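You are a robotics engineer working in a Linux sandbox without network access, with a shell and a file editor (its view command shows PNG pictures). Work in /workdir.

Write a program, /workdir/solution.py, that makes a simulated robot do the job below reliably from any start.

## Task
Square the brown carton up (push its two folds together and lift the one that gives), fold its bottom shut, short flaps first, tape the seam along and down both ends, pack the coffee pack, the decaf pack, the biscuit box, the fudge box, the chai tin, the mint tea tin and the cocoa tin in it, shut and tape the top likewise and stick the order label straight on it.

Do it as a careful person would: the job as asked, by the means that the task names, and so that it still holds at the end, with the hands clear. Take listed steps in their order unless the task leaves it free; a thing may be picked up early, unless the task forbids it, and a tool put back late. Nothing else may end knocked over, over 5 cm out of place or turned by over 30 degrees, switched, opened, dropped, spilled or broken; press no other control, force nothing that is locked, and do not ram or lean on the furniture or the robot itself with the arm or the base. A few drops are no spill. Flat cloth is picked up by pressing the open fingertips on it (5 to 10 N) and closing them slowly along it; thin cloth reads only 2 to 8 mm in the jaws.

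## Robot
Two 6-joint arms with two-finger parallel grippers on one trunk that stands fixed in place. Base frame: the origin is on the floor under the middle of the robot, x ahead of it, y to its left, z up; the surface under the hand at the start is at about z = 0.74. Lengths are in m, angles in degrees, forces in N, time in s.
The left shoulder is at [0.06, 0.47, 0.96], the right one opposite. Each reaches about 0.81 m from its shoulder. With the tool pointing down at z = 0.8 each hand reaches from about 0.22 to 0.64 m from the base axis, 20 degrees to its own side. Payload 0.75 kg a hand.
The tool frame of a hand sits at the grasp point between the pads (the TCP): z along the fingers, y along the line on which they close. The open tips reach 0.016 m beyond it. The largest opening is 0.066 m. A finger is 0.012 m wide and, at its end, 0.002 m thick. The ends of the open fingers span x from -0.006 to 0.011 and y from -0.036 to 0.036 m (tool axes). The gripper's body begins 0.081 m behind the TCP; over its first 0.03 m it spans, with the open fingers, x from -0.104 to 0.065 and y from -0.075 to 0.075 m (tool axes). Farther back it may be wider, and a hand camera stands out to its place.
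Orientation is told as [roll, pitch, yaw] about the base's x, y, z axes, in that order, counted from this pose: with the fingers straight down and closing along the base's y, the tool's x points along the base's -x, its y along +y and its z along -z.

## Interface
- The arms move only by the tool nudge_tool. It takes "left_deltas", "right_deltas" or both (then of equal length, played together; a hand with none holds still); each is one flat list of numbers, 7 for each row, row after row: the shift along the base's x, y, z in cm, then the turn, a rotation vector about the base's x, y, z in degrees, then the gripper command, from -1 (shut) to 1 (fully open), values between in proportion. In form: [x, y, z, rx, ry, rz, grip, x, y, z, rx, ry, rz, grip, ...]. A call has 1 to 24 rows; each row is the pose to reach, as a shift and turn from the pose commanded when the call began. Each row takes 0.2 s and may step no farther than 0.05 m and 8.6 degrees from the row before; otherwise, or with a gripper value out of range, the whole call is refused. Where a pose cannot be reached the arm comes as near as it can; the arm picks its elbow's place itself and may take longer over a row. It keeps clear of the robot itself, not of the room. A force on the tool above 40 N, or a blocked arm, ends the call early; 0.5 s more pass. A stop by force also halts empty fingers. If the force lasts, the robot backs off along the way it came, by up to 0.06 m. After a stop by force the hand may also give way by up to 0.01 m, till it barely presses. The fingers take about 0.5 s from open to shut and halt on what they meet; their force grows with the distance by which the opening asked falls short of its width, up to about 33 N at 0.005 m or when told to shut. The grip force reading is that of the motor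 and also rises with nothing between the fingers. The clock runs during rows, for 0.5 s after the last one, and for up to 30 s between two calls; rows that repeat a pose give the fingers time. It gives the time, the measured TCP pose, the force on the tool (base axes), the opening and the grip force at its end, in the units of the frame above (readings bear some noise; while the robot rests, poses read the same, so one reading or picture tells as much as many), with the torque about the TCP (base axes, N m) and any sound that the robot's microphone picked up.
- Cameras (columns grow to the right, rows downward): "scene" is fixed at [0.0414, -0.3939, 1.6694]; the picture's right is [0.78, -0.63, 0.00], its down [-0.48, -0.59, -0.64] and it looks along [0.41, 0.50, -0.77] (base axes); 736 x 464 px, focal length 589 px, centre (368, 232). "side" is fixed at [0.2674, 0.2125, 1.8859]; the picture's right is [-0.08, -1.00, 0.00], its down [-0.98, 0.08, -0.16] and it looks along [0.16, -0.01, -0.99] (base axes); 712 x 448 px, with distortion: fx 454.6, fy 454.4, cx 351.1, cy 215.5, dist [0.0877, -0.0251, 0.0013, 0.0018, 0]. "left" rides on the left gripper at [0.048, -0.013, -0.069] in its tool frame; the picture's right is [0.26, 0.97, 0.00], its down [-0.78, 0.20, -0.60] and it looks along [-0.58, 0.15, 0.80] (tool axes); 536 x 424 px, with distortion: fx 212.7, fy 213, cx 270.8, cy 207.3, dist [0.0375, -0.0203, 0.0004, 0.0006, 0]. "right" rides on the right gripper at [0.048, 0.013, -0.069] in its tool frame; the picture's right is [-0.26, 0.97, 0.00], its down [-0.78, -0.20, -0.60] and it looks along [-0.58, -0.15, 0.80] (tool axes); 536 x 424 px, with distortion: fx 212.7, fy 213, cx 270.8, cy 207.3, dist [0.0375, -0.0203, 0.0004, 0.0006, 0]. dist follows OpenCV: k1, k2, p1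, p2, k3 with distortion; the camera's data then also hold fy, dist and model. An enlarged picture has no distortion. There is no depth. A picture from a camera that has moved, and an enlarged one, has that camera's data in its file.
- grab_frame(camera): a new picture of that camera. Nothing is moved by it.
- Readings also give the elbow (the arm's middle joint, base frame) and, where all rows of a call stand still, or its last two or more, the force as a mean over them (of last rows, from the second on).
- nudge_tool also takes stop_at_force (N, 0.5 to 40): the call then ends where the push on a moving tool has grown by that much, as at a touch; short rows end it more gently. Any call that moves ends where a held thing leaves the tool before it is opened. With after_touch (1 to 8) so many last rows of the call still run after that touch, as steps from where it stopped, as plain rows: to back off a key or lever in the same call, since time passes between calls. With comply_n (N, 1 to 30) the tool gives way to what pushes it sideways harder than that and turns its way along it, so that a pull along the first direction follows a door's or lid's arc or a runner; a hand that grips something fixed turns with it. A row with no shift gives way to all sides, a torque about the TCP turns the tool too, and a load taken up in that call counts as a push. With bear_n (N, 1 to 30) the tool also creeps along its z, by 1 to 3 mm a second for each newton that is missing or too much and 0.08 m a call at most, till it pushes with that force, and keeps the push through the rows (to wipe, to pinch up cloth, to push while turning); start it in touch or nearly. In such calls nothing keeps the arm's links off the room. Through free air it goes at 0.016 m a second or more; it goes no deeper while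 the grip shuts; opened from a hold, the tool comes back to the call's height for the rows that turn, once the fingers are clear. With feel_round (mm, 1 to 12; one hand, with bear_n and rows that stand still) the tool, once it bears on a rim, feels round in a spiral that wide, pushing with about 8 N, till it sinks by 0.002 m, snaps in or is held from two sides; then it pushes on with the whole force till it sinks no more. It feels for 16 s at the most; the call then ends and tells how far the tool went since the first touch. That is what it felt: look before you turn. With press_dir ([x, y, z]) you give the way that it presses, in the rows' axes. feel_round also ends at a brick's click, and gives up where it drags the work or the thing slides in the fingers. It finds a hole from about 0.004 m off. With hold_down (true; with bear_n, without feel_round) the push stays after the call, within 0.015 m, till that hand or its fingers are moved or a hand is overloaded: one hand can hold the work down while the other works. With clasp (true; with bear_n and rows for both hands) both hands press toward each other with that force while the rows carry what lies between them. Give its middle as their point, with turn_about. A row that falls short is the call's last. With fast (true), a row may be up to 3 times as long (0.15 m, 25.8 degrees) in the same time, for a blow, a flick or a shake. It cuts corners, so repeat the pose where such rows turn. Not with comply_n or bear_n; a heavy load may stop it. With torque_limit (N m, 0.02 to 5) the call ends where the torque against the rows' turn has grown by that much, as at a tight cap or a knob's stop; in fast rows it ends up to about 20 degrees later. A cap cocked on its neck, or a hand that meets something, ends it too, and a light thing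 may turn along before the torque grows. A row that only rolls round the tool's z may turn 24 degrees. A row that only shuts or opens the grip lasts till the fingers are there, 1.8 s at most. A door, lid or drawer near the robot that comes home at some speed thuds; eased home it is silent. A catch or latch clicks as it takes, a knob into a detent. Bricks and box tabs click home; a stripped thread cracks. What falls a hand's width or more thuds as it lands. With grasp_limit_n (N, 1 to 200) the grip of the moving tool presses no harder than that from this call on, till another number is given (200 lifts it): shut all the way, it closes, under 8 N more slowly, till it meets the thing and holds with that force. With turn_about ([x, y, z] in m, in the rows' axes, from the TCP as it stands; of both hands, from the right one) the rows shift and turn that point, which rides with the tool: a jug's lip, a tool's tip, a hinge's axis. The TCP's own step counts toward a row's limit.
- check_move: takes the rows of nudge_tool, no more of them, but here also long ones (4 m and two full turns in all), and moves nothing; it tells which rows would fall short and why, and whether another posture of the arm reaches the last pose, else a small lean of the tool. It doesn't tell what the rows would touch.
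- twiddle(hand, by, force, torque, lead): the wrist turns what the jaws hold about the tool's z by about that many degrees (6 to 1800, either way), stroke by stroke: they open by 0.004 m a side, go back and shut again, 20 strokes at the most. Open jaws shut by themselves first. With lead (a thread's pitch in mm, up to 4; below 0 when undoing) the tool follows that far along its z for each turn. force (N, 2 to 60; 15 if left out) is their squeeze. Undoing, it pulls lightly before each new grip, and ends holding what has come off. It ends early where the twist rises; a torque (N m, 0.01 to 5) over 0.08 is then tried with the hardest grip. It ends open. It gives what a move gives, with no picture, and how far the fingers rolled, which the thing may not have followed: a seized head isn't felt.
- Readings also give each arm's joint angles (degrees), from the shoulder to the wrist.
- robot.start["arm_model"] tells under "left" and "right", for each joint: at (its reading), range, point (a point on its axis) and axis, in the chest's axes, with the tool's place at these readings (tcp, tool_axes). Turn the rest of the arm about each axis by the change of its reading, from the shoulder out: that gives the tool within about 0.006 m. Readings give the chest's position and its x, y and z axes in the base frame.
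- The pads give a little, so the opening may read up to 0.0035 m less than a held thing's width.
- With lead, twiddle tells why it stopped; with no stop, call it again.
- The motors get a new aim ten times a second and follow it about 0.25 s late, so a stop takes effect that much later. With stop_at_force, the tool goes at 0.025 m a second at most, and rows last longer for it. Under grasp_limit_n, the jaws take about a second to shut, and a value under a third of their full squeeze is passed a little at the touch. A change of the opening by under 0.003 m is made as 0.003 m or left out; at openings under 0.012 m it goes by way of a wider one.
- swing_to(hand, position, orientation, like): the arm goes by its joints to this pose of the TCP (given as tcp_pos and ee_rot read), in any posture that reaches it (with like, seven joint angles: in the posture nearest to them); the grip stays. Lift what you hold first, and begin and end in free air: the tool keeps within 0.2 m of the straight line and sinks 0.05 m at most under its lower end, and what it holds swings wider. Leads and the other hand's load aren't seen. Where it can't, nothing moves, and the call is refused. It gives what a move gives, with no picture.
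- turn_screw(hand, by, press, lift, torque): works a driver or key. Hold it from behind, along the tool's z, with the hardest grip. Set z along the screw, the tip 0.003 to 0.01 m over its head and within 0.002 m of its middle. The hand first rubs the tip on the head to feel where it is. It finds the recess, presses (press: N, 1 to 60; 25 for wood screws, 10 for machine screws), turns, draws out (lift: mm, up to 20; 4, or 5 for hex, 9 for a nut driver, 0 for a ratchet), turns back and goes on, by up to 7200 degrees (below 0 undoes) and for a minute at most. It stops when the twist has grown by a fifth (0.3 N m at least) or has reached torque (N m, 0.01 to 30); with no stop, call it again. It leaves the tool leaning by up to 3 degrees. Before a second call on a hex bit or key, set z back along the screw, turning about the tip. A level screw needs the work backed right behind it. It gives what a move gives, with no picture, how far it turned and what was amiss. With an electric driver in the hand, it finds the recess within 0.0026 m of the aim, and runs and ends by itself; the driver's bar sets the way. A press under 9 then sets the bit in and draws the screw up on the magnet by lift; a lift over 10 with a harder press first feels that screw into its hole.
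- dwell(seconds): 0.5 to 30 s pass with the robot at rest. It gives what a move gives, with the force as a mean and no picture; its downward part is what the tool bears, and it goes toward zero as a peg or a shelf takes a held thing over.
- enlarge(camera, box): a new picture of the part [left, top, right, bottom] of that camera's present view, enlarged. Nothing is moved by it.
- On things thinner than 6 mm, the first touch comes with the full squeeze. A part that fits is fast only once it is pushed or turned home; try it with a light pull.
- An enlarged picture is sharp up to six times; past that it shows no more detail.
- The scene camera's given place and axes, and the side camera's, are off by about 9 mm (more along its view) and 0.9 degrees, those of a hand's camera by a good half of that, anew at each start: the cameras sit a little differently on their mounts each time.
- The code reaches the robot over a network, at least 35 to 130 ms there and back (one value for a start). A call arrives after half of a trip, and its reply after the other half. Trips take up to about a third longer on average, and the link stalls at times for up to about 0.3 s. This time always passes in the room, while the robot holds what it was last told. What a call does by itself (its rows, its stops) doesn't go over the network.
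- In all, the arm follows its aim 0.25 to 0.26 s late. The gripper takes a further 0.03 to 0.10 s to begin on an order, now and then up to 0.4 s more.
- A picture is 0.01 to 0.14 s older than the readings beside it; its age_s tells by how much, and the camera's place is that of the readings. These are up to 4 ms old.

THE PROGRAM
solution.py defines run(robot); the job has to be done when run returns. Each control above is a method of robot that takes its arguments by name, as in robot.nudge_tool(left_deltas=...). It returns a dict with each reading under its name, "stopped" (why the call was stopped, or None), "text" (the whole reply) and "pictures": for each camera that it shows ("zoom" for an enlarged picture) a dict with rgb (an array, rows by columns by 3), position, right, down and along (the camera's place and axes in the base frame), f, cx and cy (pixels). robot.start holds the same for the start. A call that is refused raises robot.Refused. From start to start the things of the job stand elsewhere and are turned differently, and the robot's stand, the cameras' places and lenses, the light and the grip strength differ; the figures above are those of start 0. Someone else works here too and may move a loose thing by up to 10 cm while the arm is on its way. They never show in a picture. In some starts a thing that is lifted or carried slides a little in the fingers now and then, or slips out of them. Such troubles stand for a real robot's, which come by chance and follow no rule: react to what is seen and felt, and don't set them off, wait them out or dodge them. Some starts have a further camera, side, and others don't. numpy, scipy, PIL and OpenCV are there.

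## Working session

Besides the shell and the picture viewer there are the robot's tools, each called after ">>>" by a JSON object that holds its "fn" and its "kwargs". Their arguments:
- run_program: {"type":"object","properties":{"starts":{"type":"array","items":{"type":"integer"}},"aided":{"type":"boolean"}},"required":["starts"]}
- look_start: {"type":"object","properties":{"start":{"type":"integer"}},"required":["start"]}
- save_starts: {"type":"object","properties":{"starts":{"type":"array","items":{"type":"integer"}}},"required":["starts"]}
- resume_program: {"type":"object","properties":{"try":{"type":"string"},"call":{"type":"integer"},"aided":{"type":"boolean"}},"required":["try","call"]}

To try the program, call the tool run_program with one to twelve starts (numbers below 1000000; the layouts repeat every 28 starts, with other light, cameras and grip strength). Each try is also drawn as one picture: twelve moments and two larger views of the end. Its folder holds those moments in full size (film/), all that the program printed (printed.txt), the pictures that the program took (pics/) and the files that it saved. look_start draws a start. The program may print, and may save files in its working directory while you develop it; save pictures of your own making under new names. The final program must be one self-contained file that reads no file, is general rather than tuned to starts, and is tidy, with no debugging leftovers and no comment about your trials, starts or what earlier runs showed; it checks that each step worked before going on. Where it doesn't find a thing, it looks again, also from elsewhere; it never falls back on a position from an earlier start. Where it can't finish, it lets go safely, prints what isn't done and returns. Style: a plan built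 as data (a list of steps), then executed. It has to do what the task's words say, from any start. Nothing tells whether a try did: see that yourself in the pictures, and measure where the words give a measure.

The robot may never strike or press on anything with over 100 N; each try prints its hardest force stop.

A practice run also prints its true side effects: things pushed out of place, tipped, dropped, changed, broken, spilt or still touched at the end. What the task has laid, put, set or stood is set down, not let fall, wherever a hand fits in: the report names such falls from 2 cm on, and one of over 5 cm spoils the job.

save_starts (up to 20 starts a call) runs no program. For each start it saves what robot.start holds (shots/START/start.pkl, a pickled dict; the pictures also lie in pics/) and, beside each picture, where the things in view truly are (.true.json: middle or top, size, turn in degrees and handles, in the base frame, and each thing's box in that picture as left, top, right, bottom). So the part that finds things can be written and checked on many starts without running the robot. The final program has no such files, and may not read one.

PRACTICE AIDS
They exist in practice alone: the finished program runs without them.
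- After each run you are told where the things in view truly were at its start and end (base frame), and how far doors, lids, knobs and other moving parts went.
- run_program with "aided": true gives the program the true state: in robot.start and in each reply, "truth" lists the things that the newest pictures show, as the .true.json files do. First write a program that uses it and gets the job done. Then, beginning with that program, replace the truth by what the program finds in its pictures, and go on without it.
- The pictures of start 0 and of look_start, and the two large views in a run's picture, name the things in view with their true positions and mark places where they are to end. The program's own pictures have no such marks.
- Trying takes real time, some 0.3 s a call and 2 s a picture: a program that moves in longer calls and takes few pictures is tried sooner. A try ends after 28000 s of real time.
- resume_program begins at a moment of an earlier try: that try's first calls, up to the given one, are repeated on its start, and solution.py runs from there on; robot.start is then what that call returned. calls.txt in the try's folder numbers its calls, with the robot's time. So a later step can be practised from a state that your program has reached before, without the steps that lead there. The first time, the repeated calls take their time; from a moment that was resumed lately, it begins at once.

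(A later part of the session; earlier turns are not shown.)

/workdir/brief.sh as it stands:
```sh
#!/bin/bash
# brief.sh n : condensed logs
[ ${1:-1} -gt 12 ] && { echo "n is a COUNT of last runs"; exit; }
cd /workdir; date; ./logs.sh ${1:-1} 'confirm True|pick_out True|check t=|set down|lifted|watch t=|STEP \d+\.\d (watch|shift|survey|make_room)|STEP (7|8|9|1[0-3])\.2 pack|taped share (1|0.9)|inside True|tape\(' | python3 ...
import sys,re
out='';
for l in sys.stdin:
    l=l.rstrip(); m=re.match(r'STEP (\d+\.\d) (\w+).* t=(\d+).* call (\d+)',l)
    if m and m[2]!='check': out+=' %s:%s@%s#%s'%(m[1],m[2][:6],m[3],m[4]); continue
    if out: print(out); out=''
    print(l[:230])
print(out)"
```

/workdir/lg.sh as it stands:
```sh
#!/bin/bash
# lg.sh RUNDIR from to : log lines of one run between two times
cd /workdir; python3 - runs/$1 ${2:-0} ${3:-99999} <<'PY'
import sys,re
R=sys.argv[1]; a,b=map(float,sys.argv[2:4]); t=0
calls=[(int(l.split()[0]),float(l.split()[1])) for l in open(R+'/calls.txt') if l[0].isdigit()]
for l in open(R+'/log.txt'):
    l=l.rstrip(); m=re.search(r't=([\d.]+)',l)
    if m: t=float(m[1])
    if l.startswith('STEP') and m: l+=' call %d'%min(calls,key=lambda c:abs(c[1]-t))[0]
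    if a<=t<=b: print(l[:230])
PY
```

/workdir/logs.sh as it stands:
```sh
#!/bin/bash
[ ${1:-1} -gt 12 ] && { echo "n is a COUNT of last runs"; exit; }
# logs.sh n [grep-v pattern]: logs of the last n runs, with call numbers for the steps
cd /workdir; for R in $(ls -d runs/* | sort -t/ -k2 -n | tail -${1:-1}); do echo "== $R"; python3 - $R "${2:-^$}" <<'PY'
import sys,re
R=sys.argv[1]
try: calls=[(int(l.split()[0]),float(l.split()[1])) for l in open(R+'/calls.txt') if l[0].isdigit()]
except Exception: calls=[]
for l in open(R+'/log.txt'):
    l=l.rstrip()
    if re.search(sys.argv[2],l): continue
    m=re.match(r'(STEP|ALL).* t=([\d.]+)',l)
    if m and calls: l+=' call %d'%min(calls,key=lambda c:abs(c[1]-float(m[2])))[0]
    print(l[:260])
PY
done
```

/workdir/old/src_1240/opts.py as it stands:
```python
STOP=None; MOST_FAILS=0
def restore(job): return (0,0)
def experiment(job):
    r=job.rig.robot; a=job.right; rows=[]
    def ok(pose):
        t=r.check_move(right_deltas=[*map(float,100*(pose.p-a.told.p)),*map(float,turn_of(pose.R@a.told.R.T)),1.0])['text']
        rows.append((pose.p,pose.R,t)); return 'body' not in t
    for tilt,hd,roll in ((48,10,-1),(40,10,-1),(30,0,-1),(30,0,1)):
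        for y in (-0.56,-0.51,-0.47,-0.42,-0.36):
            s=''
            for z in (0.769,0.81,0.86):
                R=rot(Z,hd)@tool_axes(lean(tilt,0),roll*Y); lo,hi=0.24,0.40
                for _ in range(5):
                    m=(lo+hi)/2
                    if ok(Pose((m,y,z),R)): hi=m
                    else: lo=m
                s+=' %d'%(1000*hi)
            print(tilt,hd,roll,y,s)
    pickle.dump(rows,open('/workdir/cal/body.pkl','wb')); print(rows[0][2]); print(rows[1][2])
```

>>> {"fn": "run_program", "kwargs": {"starts": [38,28,29,30,31,34], "aided": true}}

```text
start 38: the program ran to its end; ended at 1070 s after 729 calls; force stops 1, the hardest at 40 N; side effects: none; picture: runs/174_start38/film.png
truly, at the start (base frame, m): brown carton middle [0.45, 0.115, 0.742], turned -90.0 degrees; coffee pack middle [0.318, 0.311, 0.757], turned 126.0 degrees; brown carton inside top [0.405, 0.115, 0.828], turned -90.0 degrees; decaf pack middle [0.425, 0.33, 0.757], turned -92.0 degrees; biscuit box middle [0.677, 0.221, 0.755], turned -89.0 degrees; fudge box middle [0.663, 0.393, 0.754], turned -169.0 degrees; chai tin middle [0.341, 0.417, 0.758], turned -91.0 degrees; mint tea tin middle [0.512, 0.537, 0.758], turned -115.0 degrees; cocoa tin middle [0.43, 0.463, 0.758], turned -116.0 degrees; order label middle [0.695, -0.27, 0.815], turned -90.0 degrees; brown carton back bottom flap middle [0.356, -0.055, 0.752], turned to 0.0 degrees (shut 90.0, open 0.0); brown carton front bottom flap middle [0.356, 0.115, 0.742], turned to 0.0 degrees (shut 90.0, open 0.0); brown carton left bottom flap middle [0.36, 0.15, 0.749], turned to 0.0 degrees (shut 90.0, open 0.0); brown carton back wall middle [0.45, -0.055, 0.752], turned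 to 178.0 degrees (shut 90.0, open 0.0); brown carton left wall middle [0.45, 0.15, 0.749], turned to 2.0 degrees (shut 90.0, open 0.0); brown carton back top flap middle [0.544, -0.055, 0.752], turned to 0.0 degrees (shut 90.0, open 0.0)
truly, at the end (base frame, m): brown carton middle [0.432, 0.035, 0.792], turned -20.0 degrees; coffee pack middle [0.378, 0.025, 0.764], turned 162.0 degrees; brown carton inside top [0.402, -0.046, 0.748], turned -20.0 degrees; decaf pack middle [0.476, -0.015, 0.764], turned -28.0 degrees; biscuit box middle [0.337, -0.089, 0.762], turned -20.0 degrees; fudge box middle [0.436, -0.125, 0.761], turned 160.0 degrees; chai tin middle [0.458, -0.073, 0.765], turned 160.0 degrees; mint tea tin middle [0.41, -0.054, 0.761], turned -109.0 degrees; cocoa tin middle [0.361, -0.036, 0.765], turned -110.0 degrees; order label middle [0.391, -0.088, 0.845], turned -110.0 degrees; brown carton back top flap middle [0.393, -0.089, 0.843], turned to 90.2 degrees (shut 90.0, open 0.0); brown carton front top flap middle [0.417, -0.005, 0.843], turned to 90.2 degrees (shut 90.0, open 0.0); red tape gun middle [0.46, -0.328, 0.769], turned 10.0 degrees; brown carton right top flap middle [0.478, -0.076, 0.839], turned to 90.0 degrees (shut 90.0, open 0.0); brown carton back wall middle [0.378, -0.13, 0.792], turned to 92.2 degrees (shut 90.0, open 0.0); brown carton left top flap middle [0.332, -0.019, 0.839], turned to 90.0 degrees (shut 90.0, open 0.0)
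truly, parts that move: brown carton back bottom flap turns from 90 (shut) to 0 (open) degrees: 0 at the start, -1.1 to 90.3 on the way, 90 at the end; brown carton front bottom flap turns from 90 (shut) to 0 (open) degrees: 0 at the start, -0.1 to 90.4 on the way, 90 at the end; brown carton left bottom flap turns from 90 (shut) to 0 (open) degrees: 0 at the start, 0 to 155.6 on the way, 89.7 at the end; brown carton back wall turns from 90 (shut) to 0 (open) degrees: 178 at the start, 45 to 178 on the way, 92.2 at the end; brown carton left wall turns from 90 (shut) to 0 (open) degrees: 2 at the start, 2 to 135 on the way, 87.8 at the end; brown carton back top flap turns from 90 (shut) to 0 (open) degrees: 0 at the start, -1.3 to 90.3 on the way, 90.2 at the end; brown carton front top flap turns from 90 (shut) to 0 (open) degrees: 0 at the start, -3.1 to 90.3 on the way, 90.2 at the end; brown carton left top flap turns from 90 (shut) to 0 (open) degrees: 0 at the start, 0 to 129.5 on the way, 90 at the end

start 28: the program ran to its end; ended at 966 s after 678 calls; force stops 0; side effects: none; picture: runs/174_start28/film.png
truly, at the start (base frame, m): brown carton middle [0.45, 0.115, 0.742], turned -90.0 degrees; coffee pack middle [0.34, 0.4, 0.757], turned 113.0 degrees; brown carton inside top [0.405, 0.115, 0.828], turned -90.0 degrees; decaf pack middle [0.501, 0.296, 0.757], turned -92.0 degrees; biscuit box middle [0.618, 0.315, 0.755], turned -50.0 degrees; fudge box middle [0.638, 0.139, 0.754], turned 56.0 degrees; chai tin middle [0.518, 0.513, 0.758], turned -165.0 degrees; mint tea tin middle [0.341, 0.506, 0.758], turned -32.0 degrees; cocoa tin middle [0.457, 0.405, 0.758], turned -176.0 degrees; order label middle [0.695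, -0.27, 0.815], turned -90.0 degrees; brown carton back bottom flap middle [0.356, -0.055, 0.752], turned to 0.0 degrees (shut 90.0, open 0.0); brown carton right bottom flap middle [0.36, -0.09, 0.745], turned to -0.0 degrees (shut 90.0, open 0.0); brown carton front bottom flap middle [0.356, 0.115, 0.742], turned to 0.0 degrees (shut 90.0, open 0.0); brown carton left bottom flap middle [0.36, 0.15, 0.749], turned to 0.0 degrees (shut 90.0, open 0.0); brown carton back wall middle [0.45, -0.055, 0.752], turned to 178.0 degrees (shut 90.0, open 0.0); brown carton right wall middle [0.45, -0.09, 0.745], turned to 2.0 degrees (shut 90.0, open 0.0)
truly, at the end (base frame, m): brown carton middle [0.428, 0.028, 0.792], turned -21.0 degrees; coffee pack middle [0.374, 0.018, 0.764], turned 161.0 degrees; decaf pack middle [0.473, -0.019, 0.764], turned -22.0 degrees; biscuit box middle [0.331, -0.094, 0.762], turned -21.0 degrees; fudge box middle [0.432, -0.133, 0.761], turned -21.0 degrees; chai tin middle [0.455, -0.079, 0.765], turned 68.0 degrees; mint tea tin middle [0.406, -0.06, 0.761], turned -20.0 degrees; cocoa tin middle [0.358, -0.043, 0.765], turned 159.0 degrees; order label middle [0.383, -0.096, 0.845], turned -112.0 degrees; brown carton back top flap middle [0.386, -0.096, 0.843], turned to 90.2 degrees (shut 90.0, open 0.0); brown carton front top flap middle [0.412, -0.013, 0.843], turned to 90.2 degrees (shut 90.0, open 0.0); red tape gun middle [0.46, -0.328, 0.769], turned 10.0 degrees; brown carton right top flap middle [0.472, -0.085, 0.839], turned to 90.0 degrees (shut 90.0, open 0.0); brown carton left top flap middle [0.327, -0.024, 0.839], turned to 90.0 degrees (shut 90.0, open 0.0); brown carton back wall middle [0.371, -0.136, 0.792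], turned to 92.2 degrees (shut 90.0, open 0.0); brown carton left wall middle [0.286, -0.01, 0.792], turned to 87.8 degrees (shut 90.0, open 0.0)
truly, parts that move: brown carton back bottom flap turns from 90 (shut) to 0 (open) degrees: 0 at the start, -0.9 to 90.3 on the way, 90 at the end; brown carton right bottom flap turns from 90 (shut) to 0 (open) degrees: -0 at the start, -0 to 152.4 on the way, 89.7 at the end; brown carton front bottom flap turns from 90 (shut) to 0 (open) degrees: 0 at the start, 0 to 90.4 on the way, 90 at the end; brown carton left bottom flap turns from 90 (shut) to 0 (open) degrees: 0 at the start, 0 to 154.1 on the way, 89.7 at the end; brown carton back wall turns from 90 (shut) to 0 (open) degrees: 178 at the start, 45 to 178 on the way, 92.2 at the end; brown carton right wall turns from 90 (shut) to 0 (open) degrees: 2 at the start, 2 to 135 on the way, 87.8 at the end; brown carton back top flap turns from 90 (shut) to 0 (open) degrees: 0 at the start, -1.1 to 90.3 on the way, 90.2 at the end; brown carton right top flap turns from 90 (shut) to 0 (open) degrees: -0 at the start, -0 to 129.5 on the way, 90 at the end

start 29: the program ran to its end; ended at 1126 s after 731 calls; force stops 0; side effects: none; picture: runs/174_start29/film.png
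truly, at the start (base frame, m): brown carton middle [0.408, 0.033, 0.742], turned -78.0 degrees; coffee pack middle [0.328, 0.335, 0.757], turned 0.0 degrees; brown carton inside top [0.365, 0.023, 0.828], turned -78.0 degrees; decaf pack middle [0.347, 0.465, 0.757], turned 122.0 degrees; biscuit box middle [0.499, 0.283, 0.755], turned 96.0 degrees; fudge box middle [0.666, 0.375, 0.754], turned 103.0 degrees; chai tin middle [0.64, 0.279, 0.758], turned -71.0 degrees; mint tea tin middle [0.449, 0.468, 0.758], turned 162.0 degrees; cocoa tin middle [0.361, 0.208, 0.758], turned -166.0 degrees; order label middle [0.73, -0.256, 0.815], turned -62.0 degrees; brown carton front bottom flap middle [0.316, 0.013, 0.742], turned to 0.0 degrees (shut 90.0, open 0.0); brown carton left bottom flap middle [0.313, 0.048, 0.749], turned to 0.0 degrees (shut 90.0, open 0.0); brown carton back bottom flap middle [0.352, -0.153, 0.752], turned to 0.0 degrees (shut 90.0, open 0.0); brown carton left wall middle [0.401, 0.067, 0.749], turned to 2.0 degrees (shut 90.0, open 0.0); brown carton right bottom flap middle [0.363, -0.186, 0.745], turned to -0.0 degrees (shut 90.0, open 0.0); brown carton back wall middle [0.443, -0.133, 0.752], turned to 178.0 degrees (shut 90.0, open 0.0)
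truly, at the end (base frame, m): brown carton middle [0.419, 0.024, 0.792], turned -20.0 degrees; brown carton inside top [0.389, -0.057, 0.748], turned -20.0 degrees; decaf pack middle [0.462, -0.022, 0.764], turned -21.0 degrees; biscuit box middle [0.327, -0.099, 0.762], turned 158.0 degrees; fudge box middle [0.431, -0.137, 0.761], turned 159.0 degrees; chai tin middle [0.447, -0.078, 0.765], turned -111.0 degrees; mint tea tin middle [0.388, -0.059, 0.761], turned 160.0 degrees; cocoa tin middle [0.339, -0.043, 0.765], turned 158.0 degrees; order label middle [0.373, -0.1, 0.845], turned -109.0 degrees; brown carton back top flap middle [0.38, -0.101, 0.843], turned to 90.2 degrees (shut 90.0, open 0.0); brown carton front top flap middle [0.404, -0.017, 0.843], turned to 90.2 degrees (shut 90.0, open 0.0); brown carton left top flap middle [0.319, -0.03, 0.839], turned to 90.0 degrees (shut 90.0, open 0.0); brown carton back wall middle [0.364, -0.141, 0.792], turned to 92.2 degrees (shut 90.0, open 0.0); brown carton right top flap middle [0.465, -0.087, 0.839], turned to 90.0 degrees (shut 90.0, open 0.0); red tape gun middle [0.457, -0.371, 0.769], turned 15.0 degrees; brown carton left wall middle [0.278, -0.016, 0.792], turned to 87.8 degrees (shut 90.0, open 0.0)
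truly, parts that move: brown carton front bottom flap turns from 90 (shut) to 0 (open) degrees: 0 at the start, 0 to 90.4 on the way, 90 at the end; brown carton left bottom flap turns from 90 (shut) to 0 (open) degrees: 0 at the start, 0 to 153.7 on the way, 89.7 at the end; brown carton back bottom flap turns from 90 (shut) to 0 (open) degrees: 0 at the start, 0 to 90.5 on the way, 90 at the end; brown carton left wall turns from 90 (shut) to 0 (open) degrees: 2 at the start, 2 to 135 on the way, 87.8 at the end; brown carton right bottom flap turns from 90 (shut) to 0 (open) degrees: -0 at the start, -0 to 152.6 on the way, 89.7 at the end; brown carton back wall turns from 90 (shut) to 0 (open) degrees: 178 at the start, 45 to 178 on the way, 92.2 at the end; brown carton back top flap turns from 90 (shut) to 0 (open) degrees: 0 at the start, -2 to 90.3 on the way, 90.2 at the end; brown carton front top flap turns from 90 (shut) to 0 (open) degrees: 0 at the start, 0 to 90.3 on the way, 90.2 at the end

start 30: the program ran to its end; ended at 1079 s after 699 calls; force stops 0; side effects: none; picture: runs/174_start30/film.png
truly, at the start (base frame, m): brown carton middle [0.438, -0.018, 0.742], turned -89.0 degrees; coffee pack middle [0.412, 0.181, 0.757], turned 102.0 degrees; brown carton inside top [0.394, -0.018, 0.828], turned -89.0 degrees; decaf pack middle [0.637, 0.222, 0.757], turned 70.0 degrees; biscuit box middle [0.528, 0.225, 0.755], turned -124.0 degrees; fudge box middle [0.63, 0.378, 0.754], turned -68.0 degrees; chai tin middle [0.314, 0.175, 0.758], turned 170.0 degrees; mint tea tin middle [0.36, 0.369, 0.758], turned 5.0 degrees; cocoa tin middle [0.479, 0.333, 0.758], turned -6.0 degrees; order label middle [0.686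, -0.296, 0.815], turned -106.0 degrees; brown carton front bottom flap middle [0.344, -0.019, 0.742], turned to 0.0 degrees (shut 90.0, open 0.0); brown carton left bottom flap middle [0.348, 0.017, 0.749], turned to 0.0 degrees (shut 90.0, open 0.0); brown carton left wall middle [0.438, 0.018, 0.749], turned to 2.0 degrees (shut 90.0, open 0.0); brown carton back bottom flap middle [0.346, -0.188, 0.752], turned to 0.0 degrees (shut 90.0, open 0.0); brown carton back wall middle [0.44, -0.187, 0.752], turned to 178.0 degrees (shut 90.0, open 0.0); brown carton right bottom flap middle [0.351, -0.223, 0.745], turned to -0.0 degrees (shut 90.0, open 0.0)
truly, at the end (base frame, m): brown carton middle [0.426, 0.026, 0.792], turned -21.0 degrees; coffee pack middle [0.374, 0.017, 0.764], turned 160.0 degrees; brown carton inside top [0.395, -0.055, 0.748], turned -21.0 degrees; decaf pack middle [0.467, -0.019, 0.764], turned -22.0 degrees; biscuit box middle [0.327, -0.092, 0.762], turned 155.0 degrees; fudge box middle [0.431, -0.135, 0.761], turned -20.0 degrees; chai tin middle [0.45, -0.078, 0.765], turned -22.0 degrees; mint tea tin middle [0.405, -0.061, 0.761], turned -22.0 degrees; cocoa tin middle [0.359, -0.044, 0.765], turned -23.0 degrees; order label middle [0.379, -0.097, 0.845], turned -111.0 degrees; brown carton back top flap middle [0.385, -0.098, 0.843], turned to 90.2 degrees (shut 90.0, open 0.0); brown carton front top flap middle [0.411, -0.014, 0.843], turned to 90.2 degrees (shut 90.0, open 0.0); brown carton right top flap middle [0.471, -0.085, 0.839], turned to 90.0 degrees (shut 90.0, open 0.0); brown carton left top flap middle [0.325, -0.026, 0.839], turned to 90.0 degrees (shut 90.0, open 0.0); brown carton back wall middle [0.369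, -0.138, 0.792], turned to 92.1 degrees (shut 90.0, open 0.0); red tape gun middle [0.414, -0.426, 0.769], turned 10.0 degrees
truly, parts that move: brown carton front bottom flap turns from 90 (shut) to 0 (open) degrees: 0 at the start, 0 to 90.4 on the way, 90 at the end; brown carton left bottom flap turns from 90 (shut) to 0 (open) degrees: 0 at the start, 0 to 154.7 on the way, 89.7 at the end; brown carton left wall turns from 90 (shut) to 0 (open) degrees: 2 at the start, 2 to 135 on the way, 87.9 at the end; brown carton back bottom flap turns from 90 (shut) to 0 (open) degrees: 0 at the start, -0.7 to 90.4 on the way, 90 at the end; brown carton back wall turns from 90 (shut) to 0 (open) degrees: 178 at the start, 45 to 178 on the way, 92.1 at the end; brown carton right bottom flap turns from 90 (shut) to 0 (open) degrees: -0 at the start, -0 to 152.4 on the way, 89.7 at the end; brown carton left top flap turns from 90 (shut) to 0 (open) degrees: 0 at the start, 0 to 129.5 on the way, 90 at the end; brown carton front top flap turns from 90 (shut) to 0 (open) degrees: 0 at the start, 0 to 90.3 on the way, 90.2 at the end

start 31: the program ran to its end; ended at 1034 s after 666 calls; force stops 0; side effects: none; picture: runs/174_start31/film.png
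truly, at the start (base frame, m): brown carton middle [0.382, -0.042, 0.742], turned -93.0 degrees; coffee pack middle [0.33, 0.193, 0.757], turned 96.0 degrees; brown carton inside top [0.338, -0.04, 0.828], turned -93.0 degrees; decaf pack middle [0.42, 0.185, 0.757], turned 114.0 degrees; biscuit box middle [0.516, 0.173, 0.755], turned -90.0 degrees; fudge box middle [0.572, 0.002, 0.754], turned -92.0 degrees; chai tin middle [0.589, 0.359, 0.758], turned 19.0 degrees; mint tea tin middle [0.331, 0.407, 0.758], turned -38.0 degrees; cocoa tin middle [0.508, 0.296, 0.758], turned 43.0 degrees; order label middle [0.7, -0.373, 0.815], turned -84.0 degrees; brown carton left wall middle [0.384, -0.007, 0.749], turned to 2.0 degrees (shut 90.0, open 0.0); brown carton left bottom flap middle [0.294, -0.003, 0.749], turned to 0.0 degrees (shut 90.0, open 0.0); brown carton front bottom flap middle [0.288, -0.038, 0.742], turned to 0.0 degrees (shut 90.0, open 0.0); brown carton back wall middle [0.374, -0.212, 0.752], turned to 178.0 degrees (shut 90.0, open 0.0); brown carton left top flap middle [0.474, -0.012, 0.749], turned to 0.0 degrees (shut 90.0, open 0.0); brown carton back bottom flap middle [0.28, -0.208, 0.752], turned to 0.0 degrees (shut 90.0, open 0.0)
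truly, at the end (base frame, m): brown carton middle [0.421, 0.028, 0.792], turned -22.0 degrees; coffee pack middle [0.366, 0.021, 0.764], turned -20.0 degrees; brown carton inside top [0.389, -0.052, 0.748], turned -22.0 degrees; decaf pack middle [0.462, -0.018, 0.764], turned 158.0 degrees; biscuit box middle [0.322, -0.09, 0.762], turned -25.0 degrees; fudge box middle [0.422, -0.132, 0.761], turned 158.0 degrees; chai tin middle [0.442, -0.075, 0.765], turned -22.0 degrees; mint tea tin middle [0.389, -0.052, 0.761], turned -111.0 degrees; cocoa tin middle [0.342, -0.035, 0.765], turned 68.0 degrees; order label middle [0.369, -0.092, 0.845], turned -112.0 degrees; brown carton back top flap middle [0.378, -0.095, 0.843], turned to 90.2 degrees (shut 90.0, open 0.0); brown carton front top flap middle [0.405, -0.012, 0.843], turned to 90.2 degrees (shut 90.0, open 0.0); brown carton right top flap middle [0.464, -0.084, 0.839], turned to 90.0 degrees (shut 90.0, open 0.0); brown carton left top flap middle [0.319, -0.023, 0.839], turned to 90.0 degrees (shut 90.0, open 0.0); brown carton back wall middle [0.363, -0.136, 0.792], turned to 92.2 degrees (shut 90.0, open 0.0); red tape gun middle [0.415, -0.474, 0.769], turned 11.0 degrees
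truly, parts that move: brown carton left wall turns from 90 (shut) to 0 (open) degrees: 2 at the start, 2 to 135 on the way, 87.8 at the end; brown carton left bottom flap turns from 90 (shut) to 0 (open) degrees: 0 at the start, 0 to 153.7 on the way, 89.7 at the end; brown carton front bottom flap turns from 90 (shut) to 0 (open) degrees: 0 at the start, 0 to 90.4 on the way, 90 at the end; brown carton back wall turns from 90 (shut) to 0 (open) degrees: 178 at the start, 45 to 178 on the way, 92.2 at the end; brown carton left top flap turns from 90 (shut) to 0 (open) degrees: 0 at the start, 0 to 129.5 on the way, 90 at the end; brown carton back bottom flap turns from 90 (shut) to 0 (open) degrees: 0 at the start, -4 to 90.3 on the way, 90 at the end; brown carton front top flap turns from 90 (shut) to 0 (open) degrees: 0 at the start, -0.6 to 90.3 on the way, 90.2 at the end; brown carton back top flap turns from 90 (shut) to 0 (open) degrees: 0 at the start, -0.9 to 90.3 on the way, 90.2 at the end

start 34: the program ran to its end; ended at 1013 s after 688 calls; force stops 1, the hardest at 40 N; side effects: none; picture: runs/174_start34/film.png
truly, at the start (base frame, m): brown carton middle [0.5, -0.035, 0.742], turned -90.0 degrees; coffee pack middle [0.401, 0.21, 0.757], turned 21.0 degrees; brown carton inside top [0.455, -0.035, 0.828], turned -90.0 degrees; decaf pack middle [0.561, 0.382, 0.757], turned -132.0 degrees; biscuit box middle [0.56, 0.18, 0.755], turned -88.0 degrees; fudge box middle [0.663, 0.158, 0.754], turned 84.0 degrees; chai tin middle [0.681, 0.352, 0.758], turned -111.0 degrees; mint tea tin middle [0.443, 0.369, 0.758], turned 122.0 degrees; cocoa tin middle [0.357, 0.319, 0.758], turned 59.0 degrees; order label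 middle [0.745, -0.42, 0.815], turned -90.0 degrees; brown carton front bottom flap middle [0.406, -0.035, 0.742], turned to 0.0 degrees (shut 90.0, open 0.0); brown carton left bottom flap middle [0.41, 0.0, 0.749], turned to 0.0 degrees (shut 90.0, open 0.0); brown carton back bottom flap middle [0.406, -0.205, 0.752], turned to 0.0 degrees (shut 90.0, open 0.0); brown carton left wall middle [0.5, 0.0, 0.749], turned to 2.0 degrees (shut 90.0, open 0.0); brown carton back wall middle [0.5, -0.205, 0.752], turned to 178.0 degrees (shut 90.0, open 0.0); brown carton left top flap middle [0.59, 0.0, 0.749], turned to 0.0 degrees (shut 90.0, open 0.0)
truly, at the end (base frame, m): brown carton middle [0.43, 0.028, 0.792], turned -22.0 degrees; coffee pack middle [0.377, 0.021, 0.764], turned -22.0 degrees; brown carton inside top [0.398, -0.052, 0.748], turned -22.0 degrees; decaf pack middle [0.474, -0.017, 0.764], turned 158.0 degrees; biscuit box middle [0.329, -0.088, 0.762], turned -27.0 degrees; fudge box middle [0.432, -0.132, 0.761], turned 158.0 degrees; chai tin middle [0.455, -0.078, 0.765], turned -112.0 degrees; mint tea tin middle [0.407, -0.055, 0.761], turned 69.0 degrees; cocoa tin middle [0.357, -0.037, 0.765], turned 70.0 degrees; order label middle [0.38, -0.094, 0.845], turned -112.0 degrees; brown carton back top flap middle [0.386, -0.095, 0.843], turned to 90.2 degrees (shut 90.0, open 0.0); brown carton front top flap middle [0.414, -0.012, 0.843], turned to 90.2 degrees (shut 90.0, open 0.0); brown carton right top flap middle [0.473, -0.083, 0.839], turned to 90.0 degrees (shut 90.0, open 0.0); brown carton left top flap middle [0.327, -0.023, 0.839], turned to 90.0 degrees (shut 90.0, open 0.0); brown carton back wall middle [0.37, -0.135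, 0.792], turned to 91.6 degrees (shut 90.0, open 0.0); brown carton left wall middle [0.287, -0.008, 0.792], turned to 88.4 degrees (shut 90.0, open 0.0)
truly, parts that move: brown carton front bottom flap turns from 90 (shut) to 0 (open) degrees: 0 at the start, 0 to 90.4 on the way, 90 at the end; brown carton left bottom flap turns from 90 (shut) to 0 (open) degrees: 0 at the start, 0 to 154.4 on the way, 89.7 at the end; brown carton back bottom flap turns from 90 (shut) to 0 (open) degrees: 0 at the start, -0.4 to 90.4 on the way, 90 at the end; brown carton left wall turns from 90 (shut) to 0 (open) degrees: 2 at the start, 2 to 135 on the way, 88.4 at the end; brown carton back wall turns from 90 (shut) to 0 (open) degrees: 178 at the start, 45 to 178 on the way, 91.6 at the end; brown carton left top flap turns from 90 (shut) to 0 (open) degrees: 0 at the start, 0 to 129.5 on the way, 90 at the end; brown carton front top flap turns from 90 (shut) to 0 (open) degrees: 0 at the start, 0 to 90.3 on the way, 90.2 at the end; brown carton back top flap turns from 90 (shut) to 0 (open) degrees: 0 at the start, -1.4 to 90.3 on the way, 90.2 at the end
```

```bash
cd /workdir; ./brief.sh 6 | grep -v "heard: snap$"
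```

```text
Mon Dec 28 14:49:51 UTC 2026
== runs/174_start28
 2.0:square@29#22 3.0:stand_@94#51 4.1:fold_s@123#66 5.1:fold_l@173#97 5.2:take_g@196#110 5.3:tape@208#120
 5.4:put_gu@265#168 6.0:turn_o@294#186
   taped share 0.13
   pick_out False q0.00 bisc(-1,-54,1)
   confirm False q0.00 bisc(-1,-54,1)
   pick_out False q0.00 bisc(2,-90,1)
   pick_out False q0.00 bisc(2,-90,1)
   pick_out False q0.00 bisc(2,-90,1)
   turn fudge box (633,139,56)
   turned t=536 (552,186,55)
 14.2:fold_s@712#499 15.0:trap_s@743#516 16.1:fold_l@792#551 16.2:take_g@818#565 16.3:tape@829#575
 16.4:put_gu@887#623 17.0:take_l@917#641 17.1:stick_@934#654
   labelled True label at(6,-42,1) yaw 0.1 tilt 0 est (393,-55,793) y-22 sh87 U(89,88,87,84) | err(-6,-1,1) -0.7 up(0,0,10) phi88 bT=90 fT=90 lT=90 rT=90
ALL DONE t=965 real 1124 call 674
== runs/174_start29
 2.0:square@30#22 3.0:stand_@98#50 4.1:fold_s@129#65 5.1:fold_l@182#96 5.2:take_g@207#109
  >> t=224.4 stopped in row 4 (right hand): the held thing left the tool; the commanded pose is now the measured one
   FAILED t=224.4 | l p(340,-19,942) e(0,0,0) r0.0 F(-1,1,3) o66.0 | r p(424,-397,856) e(0,0,0) r0.0 F(1,0,1) o0.0
    est (392,-55,877) y-18 sh92 U(88,89,90,89) | err(-1,1,1) -0.1 up(0,0,-10) phi89 bB=90 fB=90 rB=93
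shut and tape the bottom: stopped in row 4 (right hand): the held thing left the tool; the commanded pose is now the measured one
   recovered t=240
STEP 5.5 check false t=245.9 call 138
 5.1:fold_l@245#138 5.2:take_g@274#153 5.3:tape@291#165
 5.4:put_gu@355#214 6.0:turn_o@392#232
   taped share 0.00
   inside False fit 0.59 at(-54,-5,-78) yaw 0 tilt 0
   pick_out False q0.88 coco(8,221,-23)
   pick_out False q0.88 coco(8,221,-23)
   pick_out False q0.88 coco(8,221,-23)
   pick_out False q0.88 coco(8,221,-23)
   pick_out False q0.88 coco(8,221,-23)
   pick_out False q0.88 coco(8,221,-23)
 14.2:fold_s@835#550 15.0:trap_s@866#566 16.1:fold_l@918#601 16.2:take_g@945#615 16.3:tape@962#626
  >> t=1015.9 heard: snap, rip, snap, rip
 16.4:put_gu@1025#674 17.0:take_l@1061#693 17.1:stick_@1081#706
   labelled True label at(-2,-47,1) yaw 2.1 tilt 0 est (392,-57,793) y-21 sh86 U(89,91,88,90) | err(0,1,1) -0.7 up(0,0,10) phi88 bT=90 fT=90 lT=90 rT=90
ALL DONE t=1126 real 1270 call 730
== runs/174_start30
 2.0:square@30#22
  >> t=72.4 stopped in row 18 (right hand): the held thing left the tool; the commanded pose is now the measured one
   FAILED t=72.4 | l p(464,133,809) e(0,0,0) r0.0 F(0,0,0) o7.7 | r p(434,-110,920) e(0,0,0) r0.0 F(-1,-1,2) o13.9
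    est (436,-102,747) y1 sh2 U(0,0,0,0) | err(-5,-100,-79) 1.9 up(10,0,0) phi105
square the carton up: stopped in row 18 (right hand): the held thing left the tool; the commanded pose is now the measured one
   recovered t=90
STEP 2.1 check false t=90.0 call 52
 2.0:square@90#52 3.0:stand_@133#74 4.1:fold_s@163#88 5.1:fold_l@217#121 5.2:take_g@242#135 5.3:tape@258#147
 5.4:put_gu@320#191 6.0:turn_o@359#210
   taped share 0.04
   turn decaf pack (635,224,69)
   turned t=498 (655,199,39)
   turn decaf pack (655,199,39)
   turned t=516 (602,194,39)
 14.2:fold_s@783#505 15.0:trap_s@814#521 16.1:fold_l@884#571 16.2:take_g@911#585 16.3:tape@927#596
  >> t=981.4 heard: snap, rip
 16.4:put_gu@992#645 17.0:take_l@1030#664 17.1:stick_@1046#675
   labelled True label at(0,-44,1) yaw 0.8 tilt 0 est (395,-56,793) y-22 sh86 U(89,86,88,91) | err(-3,0,1) -0.8 up(0,0,10) phi88 bT=90 fT=90 lT=90 rT=90
ALL DONE t=1078 real 1205 call 695
== runs/174_start31
   turn fudge box (573,2,-92)
   turned t=70 (599,-2,67)
   spare place fudge box (590,-225,60)
 2.0:square@96#53 3.0:stand_@146#80 4.1:fold_s@176#95 5.1:fold_l@229#127 5.2:take_g@256#141 5.3:tape@273#152
 5.4:put_gu@334#200 6.0:turn_o@372#218
   taped share 0.04
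 14.2:fold_s@756#485 15.0:trap_s@789#503 16.1:fold_l@840#538 16.2:take_g@869#555 16.3:tape@885#566
 16.4:put_gu@948#614 17.0:take_l@987#634 17.1:stick_@1002#644
   labelled True label at(-8,-46,1) yaw 0.2 tilt 0 est (393,-53,793) y-22 sh86 U(88,88,88,88) | err(2,1,1) -0.6 up(0,0,10) phi88 bT=90 fT=90 lT=90 rT=90
ALL DONE t=1034 real 1220 call 663
== runs/174_start34
 2.0:square@29#22 3.0:stand_@97#52 4.1:fold_s@126#66 5.1:fold_l@177#96 5.2:take_g@200#108 5.3:tape@216#119
 5.4:put_gu@275#166 6.0:turn_o@311#185
   taped share 0.00
   turn fudge box (654,160,83)
   turned t=516 (569,199,85)
 14.2:fold_s@707#471 15.0:trap_s@737#487
   confirm False m0.80 (0,5,0) est (382,-48,793) y-67 sh88 U(77,38,75,0) | err(-10,0,1) -0.1 up(0,0,10) phi88 fT=38 lT=88 rT=84
 16.1:fold_l@797#532 16.2:take_g@825#548 16.3:tape@841#559
 16.4:put_gu@901#607 17.0:take_l@938#627
  >> t=950.6 stopped in row 2 (right hand): the force on the tool passed its limit at 40 N (the readings are from after the stop); the commanded pose is now the measured one
   FAILED t=950.6 | l p(323,202,1072) e(0,0,0) r0.0 F(-2,1,-2) o66.0 | r p(697,-417,840) e(0,0,0) r0.0 F(5,-1,3) o0.0
    est (390,-54,793) y-22 sh88 U(88,88,84,89) | err(-10,-1,1) -0.4 up(0,0,10) phi88 fT=90 lT=90
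stick the label on: stopped in row 2 (right hand): the force on the tool passed its limit at 40 N (the readings are from after the stop); the commanded pose is now the measured one
   recovered t=963
   pick_out False q0.89 orde none
   labelled False label at(473,-208,-29) yaw 18.9 tilt 0 est (389,-53,793) y-22 sh88 U(85,86,84,88) | err(-10,0,1) -0.3 up(0,0,10) phi88 bT=90 fT=90 lT=90 rT=90
STEP 17.2 check false t=964.8 call 651
 17.0:take_l@964#651 17.1:stick_@981#665
   labelled True label at(6,-41,1) yaw -0.1 tilt 0 est (389,-53,793) y-22 sh88 U(85,86,84,88) | err(-10,0,1) -0.3 up(0,0,10) phi88 bT=90 fT=90 lT=90 rT=90
ALL DONE t=1013 real 1178 call 686
== runs/174_start38
 2.0:square@30#22 3.0:stand_@96#51 4.1:fold_s@128#67 5.1:fold_l@181#99 5.2:take_g@210#114 5.3:tape@224#125
 5.4:put_gu@284#173 6.0:turn_o@315#191
   taped share 0.04
   turn biscuit box (675,217,-90)
   turned t=497 (589,253,-89)
   FAILED t=620.1 | l p(408,-98,873) e(0,0,10) r0.8 F(0,0,2) o47.3 | r p(386,-318,1073) e(1,0,0) r0.6 F(-1,0,-1) o65.5
    est (388,-54,793) y-55 sh88 U(-3,0,0,1) | err(-5,-4,1) 0.0 up(0,0,10) phi88 rB=90
pack the chai tin: the chai tin doesn't go down into the carton
   spare place chai tin (315,400,60)
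   recovered t=645
STEP 11.3 check false t=649.8 call 434
 14.2:fold_s@809#554 15.0:trap_s@842#572 16.1:fold_l@892#605
  >> t=902.0 stopped in row 11 (left hand): the force on the tool passed its limit at 40 N (the readings are from after the stop); the commanded pose is now the measured one
 16.2:take_g@920#620 16.3:tape@934#631
  >> t=983.1 heard: snap, rip
 16.4:put_gu@992#679 17.0:take_l@1023#697 17.1:stick_@1039#708
   labelled True label at(4,-39,1) yaw 0.8 tilt 0 est (401,-51,793) y-21 sh87 U(88,87,87,88) | err(-3,-3,1) -0.9 up(0,0,10) phi88 bT=90 fT=90 lT=90 rT=90
ALL DONE t=1069 real 1263 call 725
```

```bash
cd /workdir; ./lg.sh 174_start28 425 500 | cut -c1-120; ls runs/174_start28/v04[3-9]*; sed -n '/^def search/,/^def /p' src/see.py; grep -n "^def around" -A4 src/see.py; cat off.py
```

```text
   set down t=430.2 | l p(437,-52,787) e(-2,2,-2) r0.3 F(0,2,2) o65.8
   inside True fit 0.70 at(54,54,-79) yaw 2 tilt 0
STEP 9.0 watch  t=437.9 call 286
   watch t=443 m0.98 q0.90 n4 est (387,-50,793) y-55 sh86 U(-2,-1,1,2) | err(-6,-1,1) -0.3 up(0,0,10) phi88
STEP 9.1 shift -55 t=442.8 call 291
STEP 9.2 pack biscuit box t=442.8 call 291
   confirm True q0.90 bisc(-6,1,0)
   pick_out False q0.00 bisc(-1,-54,1)
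   confirm False q0.00 bisc(-1,-54,1)
   pick_out False q0.00 bisc(2,-90,1)
   pick_out False q0.00 bisc(2,-90,1)
   pick_out False q0.00 bisc(2,-90,1)
   pick_out True q0.90 bisc(-6,1,2)
   confirm True q0.90 bisc(-7,1,0)
   confirm True q0.91 bisc(-7,1,0)
   lifted biscuit box t=490 left g(2,0,28) z(0,0,-100) o43.2
runs/174_start28/v0437_packed.pkl
runs/174_start28/v0442_watch.pkl
runs/174_start28/v0451_confirm.pkl
runs/174_start28/v0452_confirm.pkl
runs/174_start28/v0452_pick.pkl
runs/174_start28/v0454_pick.pkl
runs/174_start28/v0457_pick.pkl
runs/174_start28/v0459_pick.pkl
runs/174_start28/v0483_confirm.pkl
runs/174_start28/v0484_confirm.pkl
runs/174_start28/v0493_confirm.pkl
def search(views, thing, area, avoid=(), cell=0.004):
    """The likeliest place (x, y, yaw) of a thing within an area (two corners), and how well it fits, from 0 to 1."""
    reach = max(norm(np.abs(foot[:2]) + np.array(size[:2]) / 2) for _, size, foot in thing.blocks) + 0.015
    half = math.ceil(reach / cell)
    xs, ys = (np.arange(low - half * cell, high + half * cell, cell) for low, high in zip(*area))
    cells = np.stack(np.meshgrid(xs, ys, indexing="ij"), -1)
    maps = [np.float32(paint(views, colour, (foot[2] + 0.25 * size[2], foot[2] + size[2]), cells.reshape(-1, 2))).reshape(cells.shape[:2])
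            for colour, size, foot in thing.blocks]
    free = np.ones(cells.shape[:2], bool)
    for at, radius in avoid:
        free &= np.linalg.norm(cells - at[:2], axis=-1) > radius
    local = np.stack(np.meshgrid(*[np.arange(-half, half + 1) * cell] * 2, indexing="ij"), -1)
    best = (None, -1.0)
    for yaw in np.arange(-thing.period / 2, thing.period / 2, min(15.0, 0.6 / reach)):
        fit = 0.0
        for (_, size, foot), painted in zip(thing.blocks, maps):
            beyond = (np.abs(local @ rot(Z, yaw)[:2, :2] - foot[:2]) - np.array(size[:2]) / 2).max(-1)
            core, ring = (beyond < 0) & (beyond > -0.03), (beyond > 0.002) & (beyond < 0.012)
            fit = fit + cv2.filter2D(painted, -1, np.float32(core / core.sum() - ring / ring.sum()), borderType=cv2.BORDER_CONSTANT)
        fit = np.where(free, fit / 2 / len(maps), -1)[half:-half, half:-half]
        i, j = np.unravel_index(np.argmax(fit), fit.shape)
        if fit[i, j] > best[1]:
            best = (vec(*cells[i + half, j + half], yaw), float(fit[i, j]))
    return best


def refine(views, thing, sigma=(0.05, 0.05, 10)):
import sys,pickle,json,glob,os,types,time
exec(''.join(open(f'/workdir/src/{n}.py').read()+'\n' for n in 'core see calib rig job fold tape pack label plan'.split() if os.path.exists(f'/workdir/src/{n}.py')))
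from PIL import Image
np.set_printoptions(precision=4, suppress=True, linewidth=200)
def ints(v): return '(' + ','.join(str(int(round(float(x)))) for x in v) + ')'
start=pickle.load(open('/workdir/shots/0/start.pkl','rb'))
job=Job(types.SimpleNamespace(start=start)); L,R=job.arms; rig=job.rig; carton=job.carton
def load(f):
    d=pickle.load(open(f,'rb')); V=[]
    for s in d['views']:
        v=View.__new__(View); v.rgb=cv2.imdecode(s['jpg'],1); v.pose=Pose(*s['pose']); v.K,v.dist=s['K'],s['dist']; v.size=np.array(v.rgb.shape[1::-1]); v.masks={}
        v.clear=np.unpackbits(s['clear'])[:v.size.prod()].reshape(v.size[::-1])>0; v.balance(s['grey']); v.arm=L if s['arm']=='left' else R; v.hand=Pose(*s['tool']); V.append(v)
    carton.lying=d['carton'][1]
    if d['carton'][0] is not None: carton.arrange(d['carton'][0])
    for t in job.things:
        if d['things'][t.name] is not None and len(d['things'][t.name])==3: t.arrange(d['things'][t.name])
    return V,d
def draw(v,*things,gain=1.3):
    im=np.clip(v.rgb*float(gain),0,255).astype(np.uint8)
    for t in things:
        for p in t.pieces:
            for _,E in p.parts:
                for a,b,*_ in E:
                    P=p.pose@np.linspace(a,b,6)
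                    if ((v.pose.inv()@P)[:,2]>0.01).all(): cv2.polylines(im,[np.int32((v.project(P)-0.5)*16)],False,(0,255,255),1,cv2.LINE_AA,4)
    return im
def sheet(ims,cols=3,scale=1.0):
    ims=list(ims); ims+=[ims[0]*0]*(-len(ims)%cols)
    Image.fromarray(cv2.resize(np.vstack([np.hstack(ims[i:i+cols]) for i in range(0,len(ims),cols)]),None,fx=scale,fy=scale,interpolation=cv2.INTER_AREA)).save('/workdir/v/a.png')
def why(arm,pose):
    (q,_),span=arm.postures(pose); hull=pose@HAND_HULL
    v={'lo%d'%np.argmin(q-JOINT_RANGE[:,0]):(q-JOINT_RANGE[:,0]).min(),'hi%d'%np.argmin(JOINT_RANGE[:,1]-q):(JOINT_RANGE[:,1]-q).min(),'sing':q[4]-8,'span':(UPPER_ARM+FOREARM-0.003-span)/0.003,'beam':np.maximum(hull[:,0]-BEAM_FRONT,hull[:,2]-BEAM_TOP).min()/0.003}
    k=min(v,key=v.get); return '%s:%d'%(k,v[k])
```

```bash
cd /workdir; ls; wc -l src/*.py; cat build.sh; cat src/opts.py
```

```text
__pycache__
brief.sh
build.sh
cal
calib1.py
dry.py
ed.py
extra.py
lay.pkl
lg.sh
logs.sh
mont.py
off.py
old
peek.py
pics
py
runs
shots
show.sh
solution.py
src
start0
states
t1.py
t10.py
t11.py
t12.py
t13.py
t14.py
t15.py
t16.py
t17.py
t18.py
t19.py
t2.py
t20.py
t21.py
t22.py
t23.py
t24.py
t25.py
t26.py
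t27.py
t28.py
t3.py
t4.py
t5.py
t6.py
t7.py
t8.py
t9.py
tools.py
truecal.pkl
u1.py
u10.py
u11.py
u12.py
u13.py
u14.py
u15.py
u16.py
u17.py
u18.py
u2.py
u3.py
u4.py
u5.py
u6.py
u7.py
u8.py
u9.py
uv.py
v
    83 src/calib.py
   249 src/core.py
   210 src/dev.py
   276 src/fold.py
   219 src/job.py
    69 src/label.py
     1 src/opts.py
   253 src/pack.py
    80 src/plan.py
   223 src/rig.py
   446 src/see.py
   159 src/tape.py
  2268 total
#!/bin/bash
# build.sh [final] : concatenates the sources into solution.py
cd /workdir; F="core see calib rig job fold tape pack label plan"; [ "$1" != final ] && F="$F dev opts"
for f in $F; do [ -f src/$f.py ] && { cat src/$f.py; echo; echo; }; done | sed -e :a -e '/^\n*$/{$d;N;ba' -e '}' > solution.py; python3 -m py_compile solution.py
STOP=None; MOST_FAILS=3; D["verbose"]=0
```

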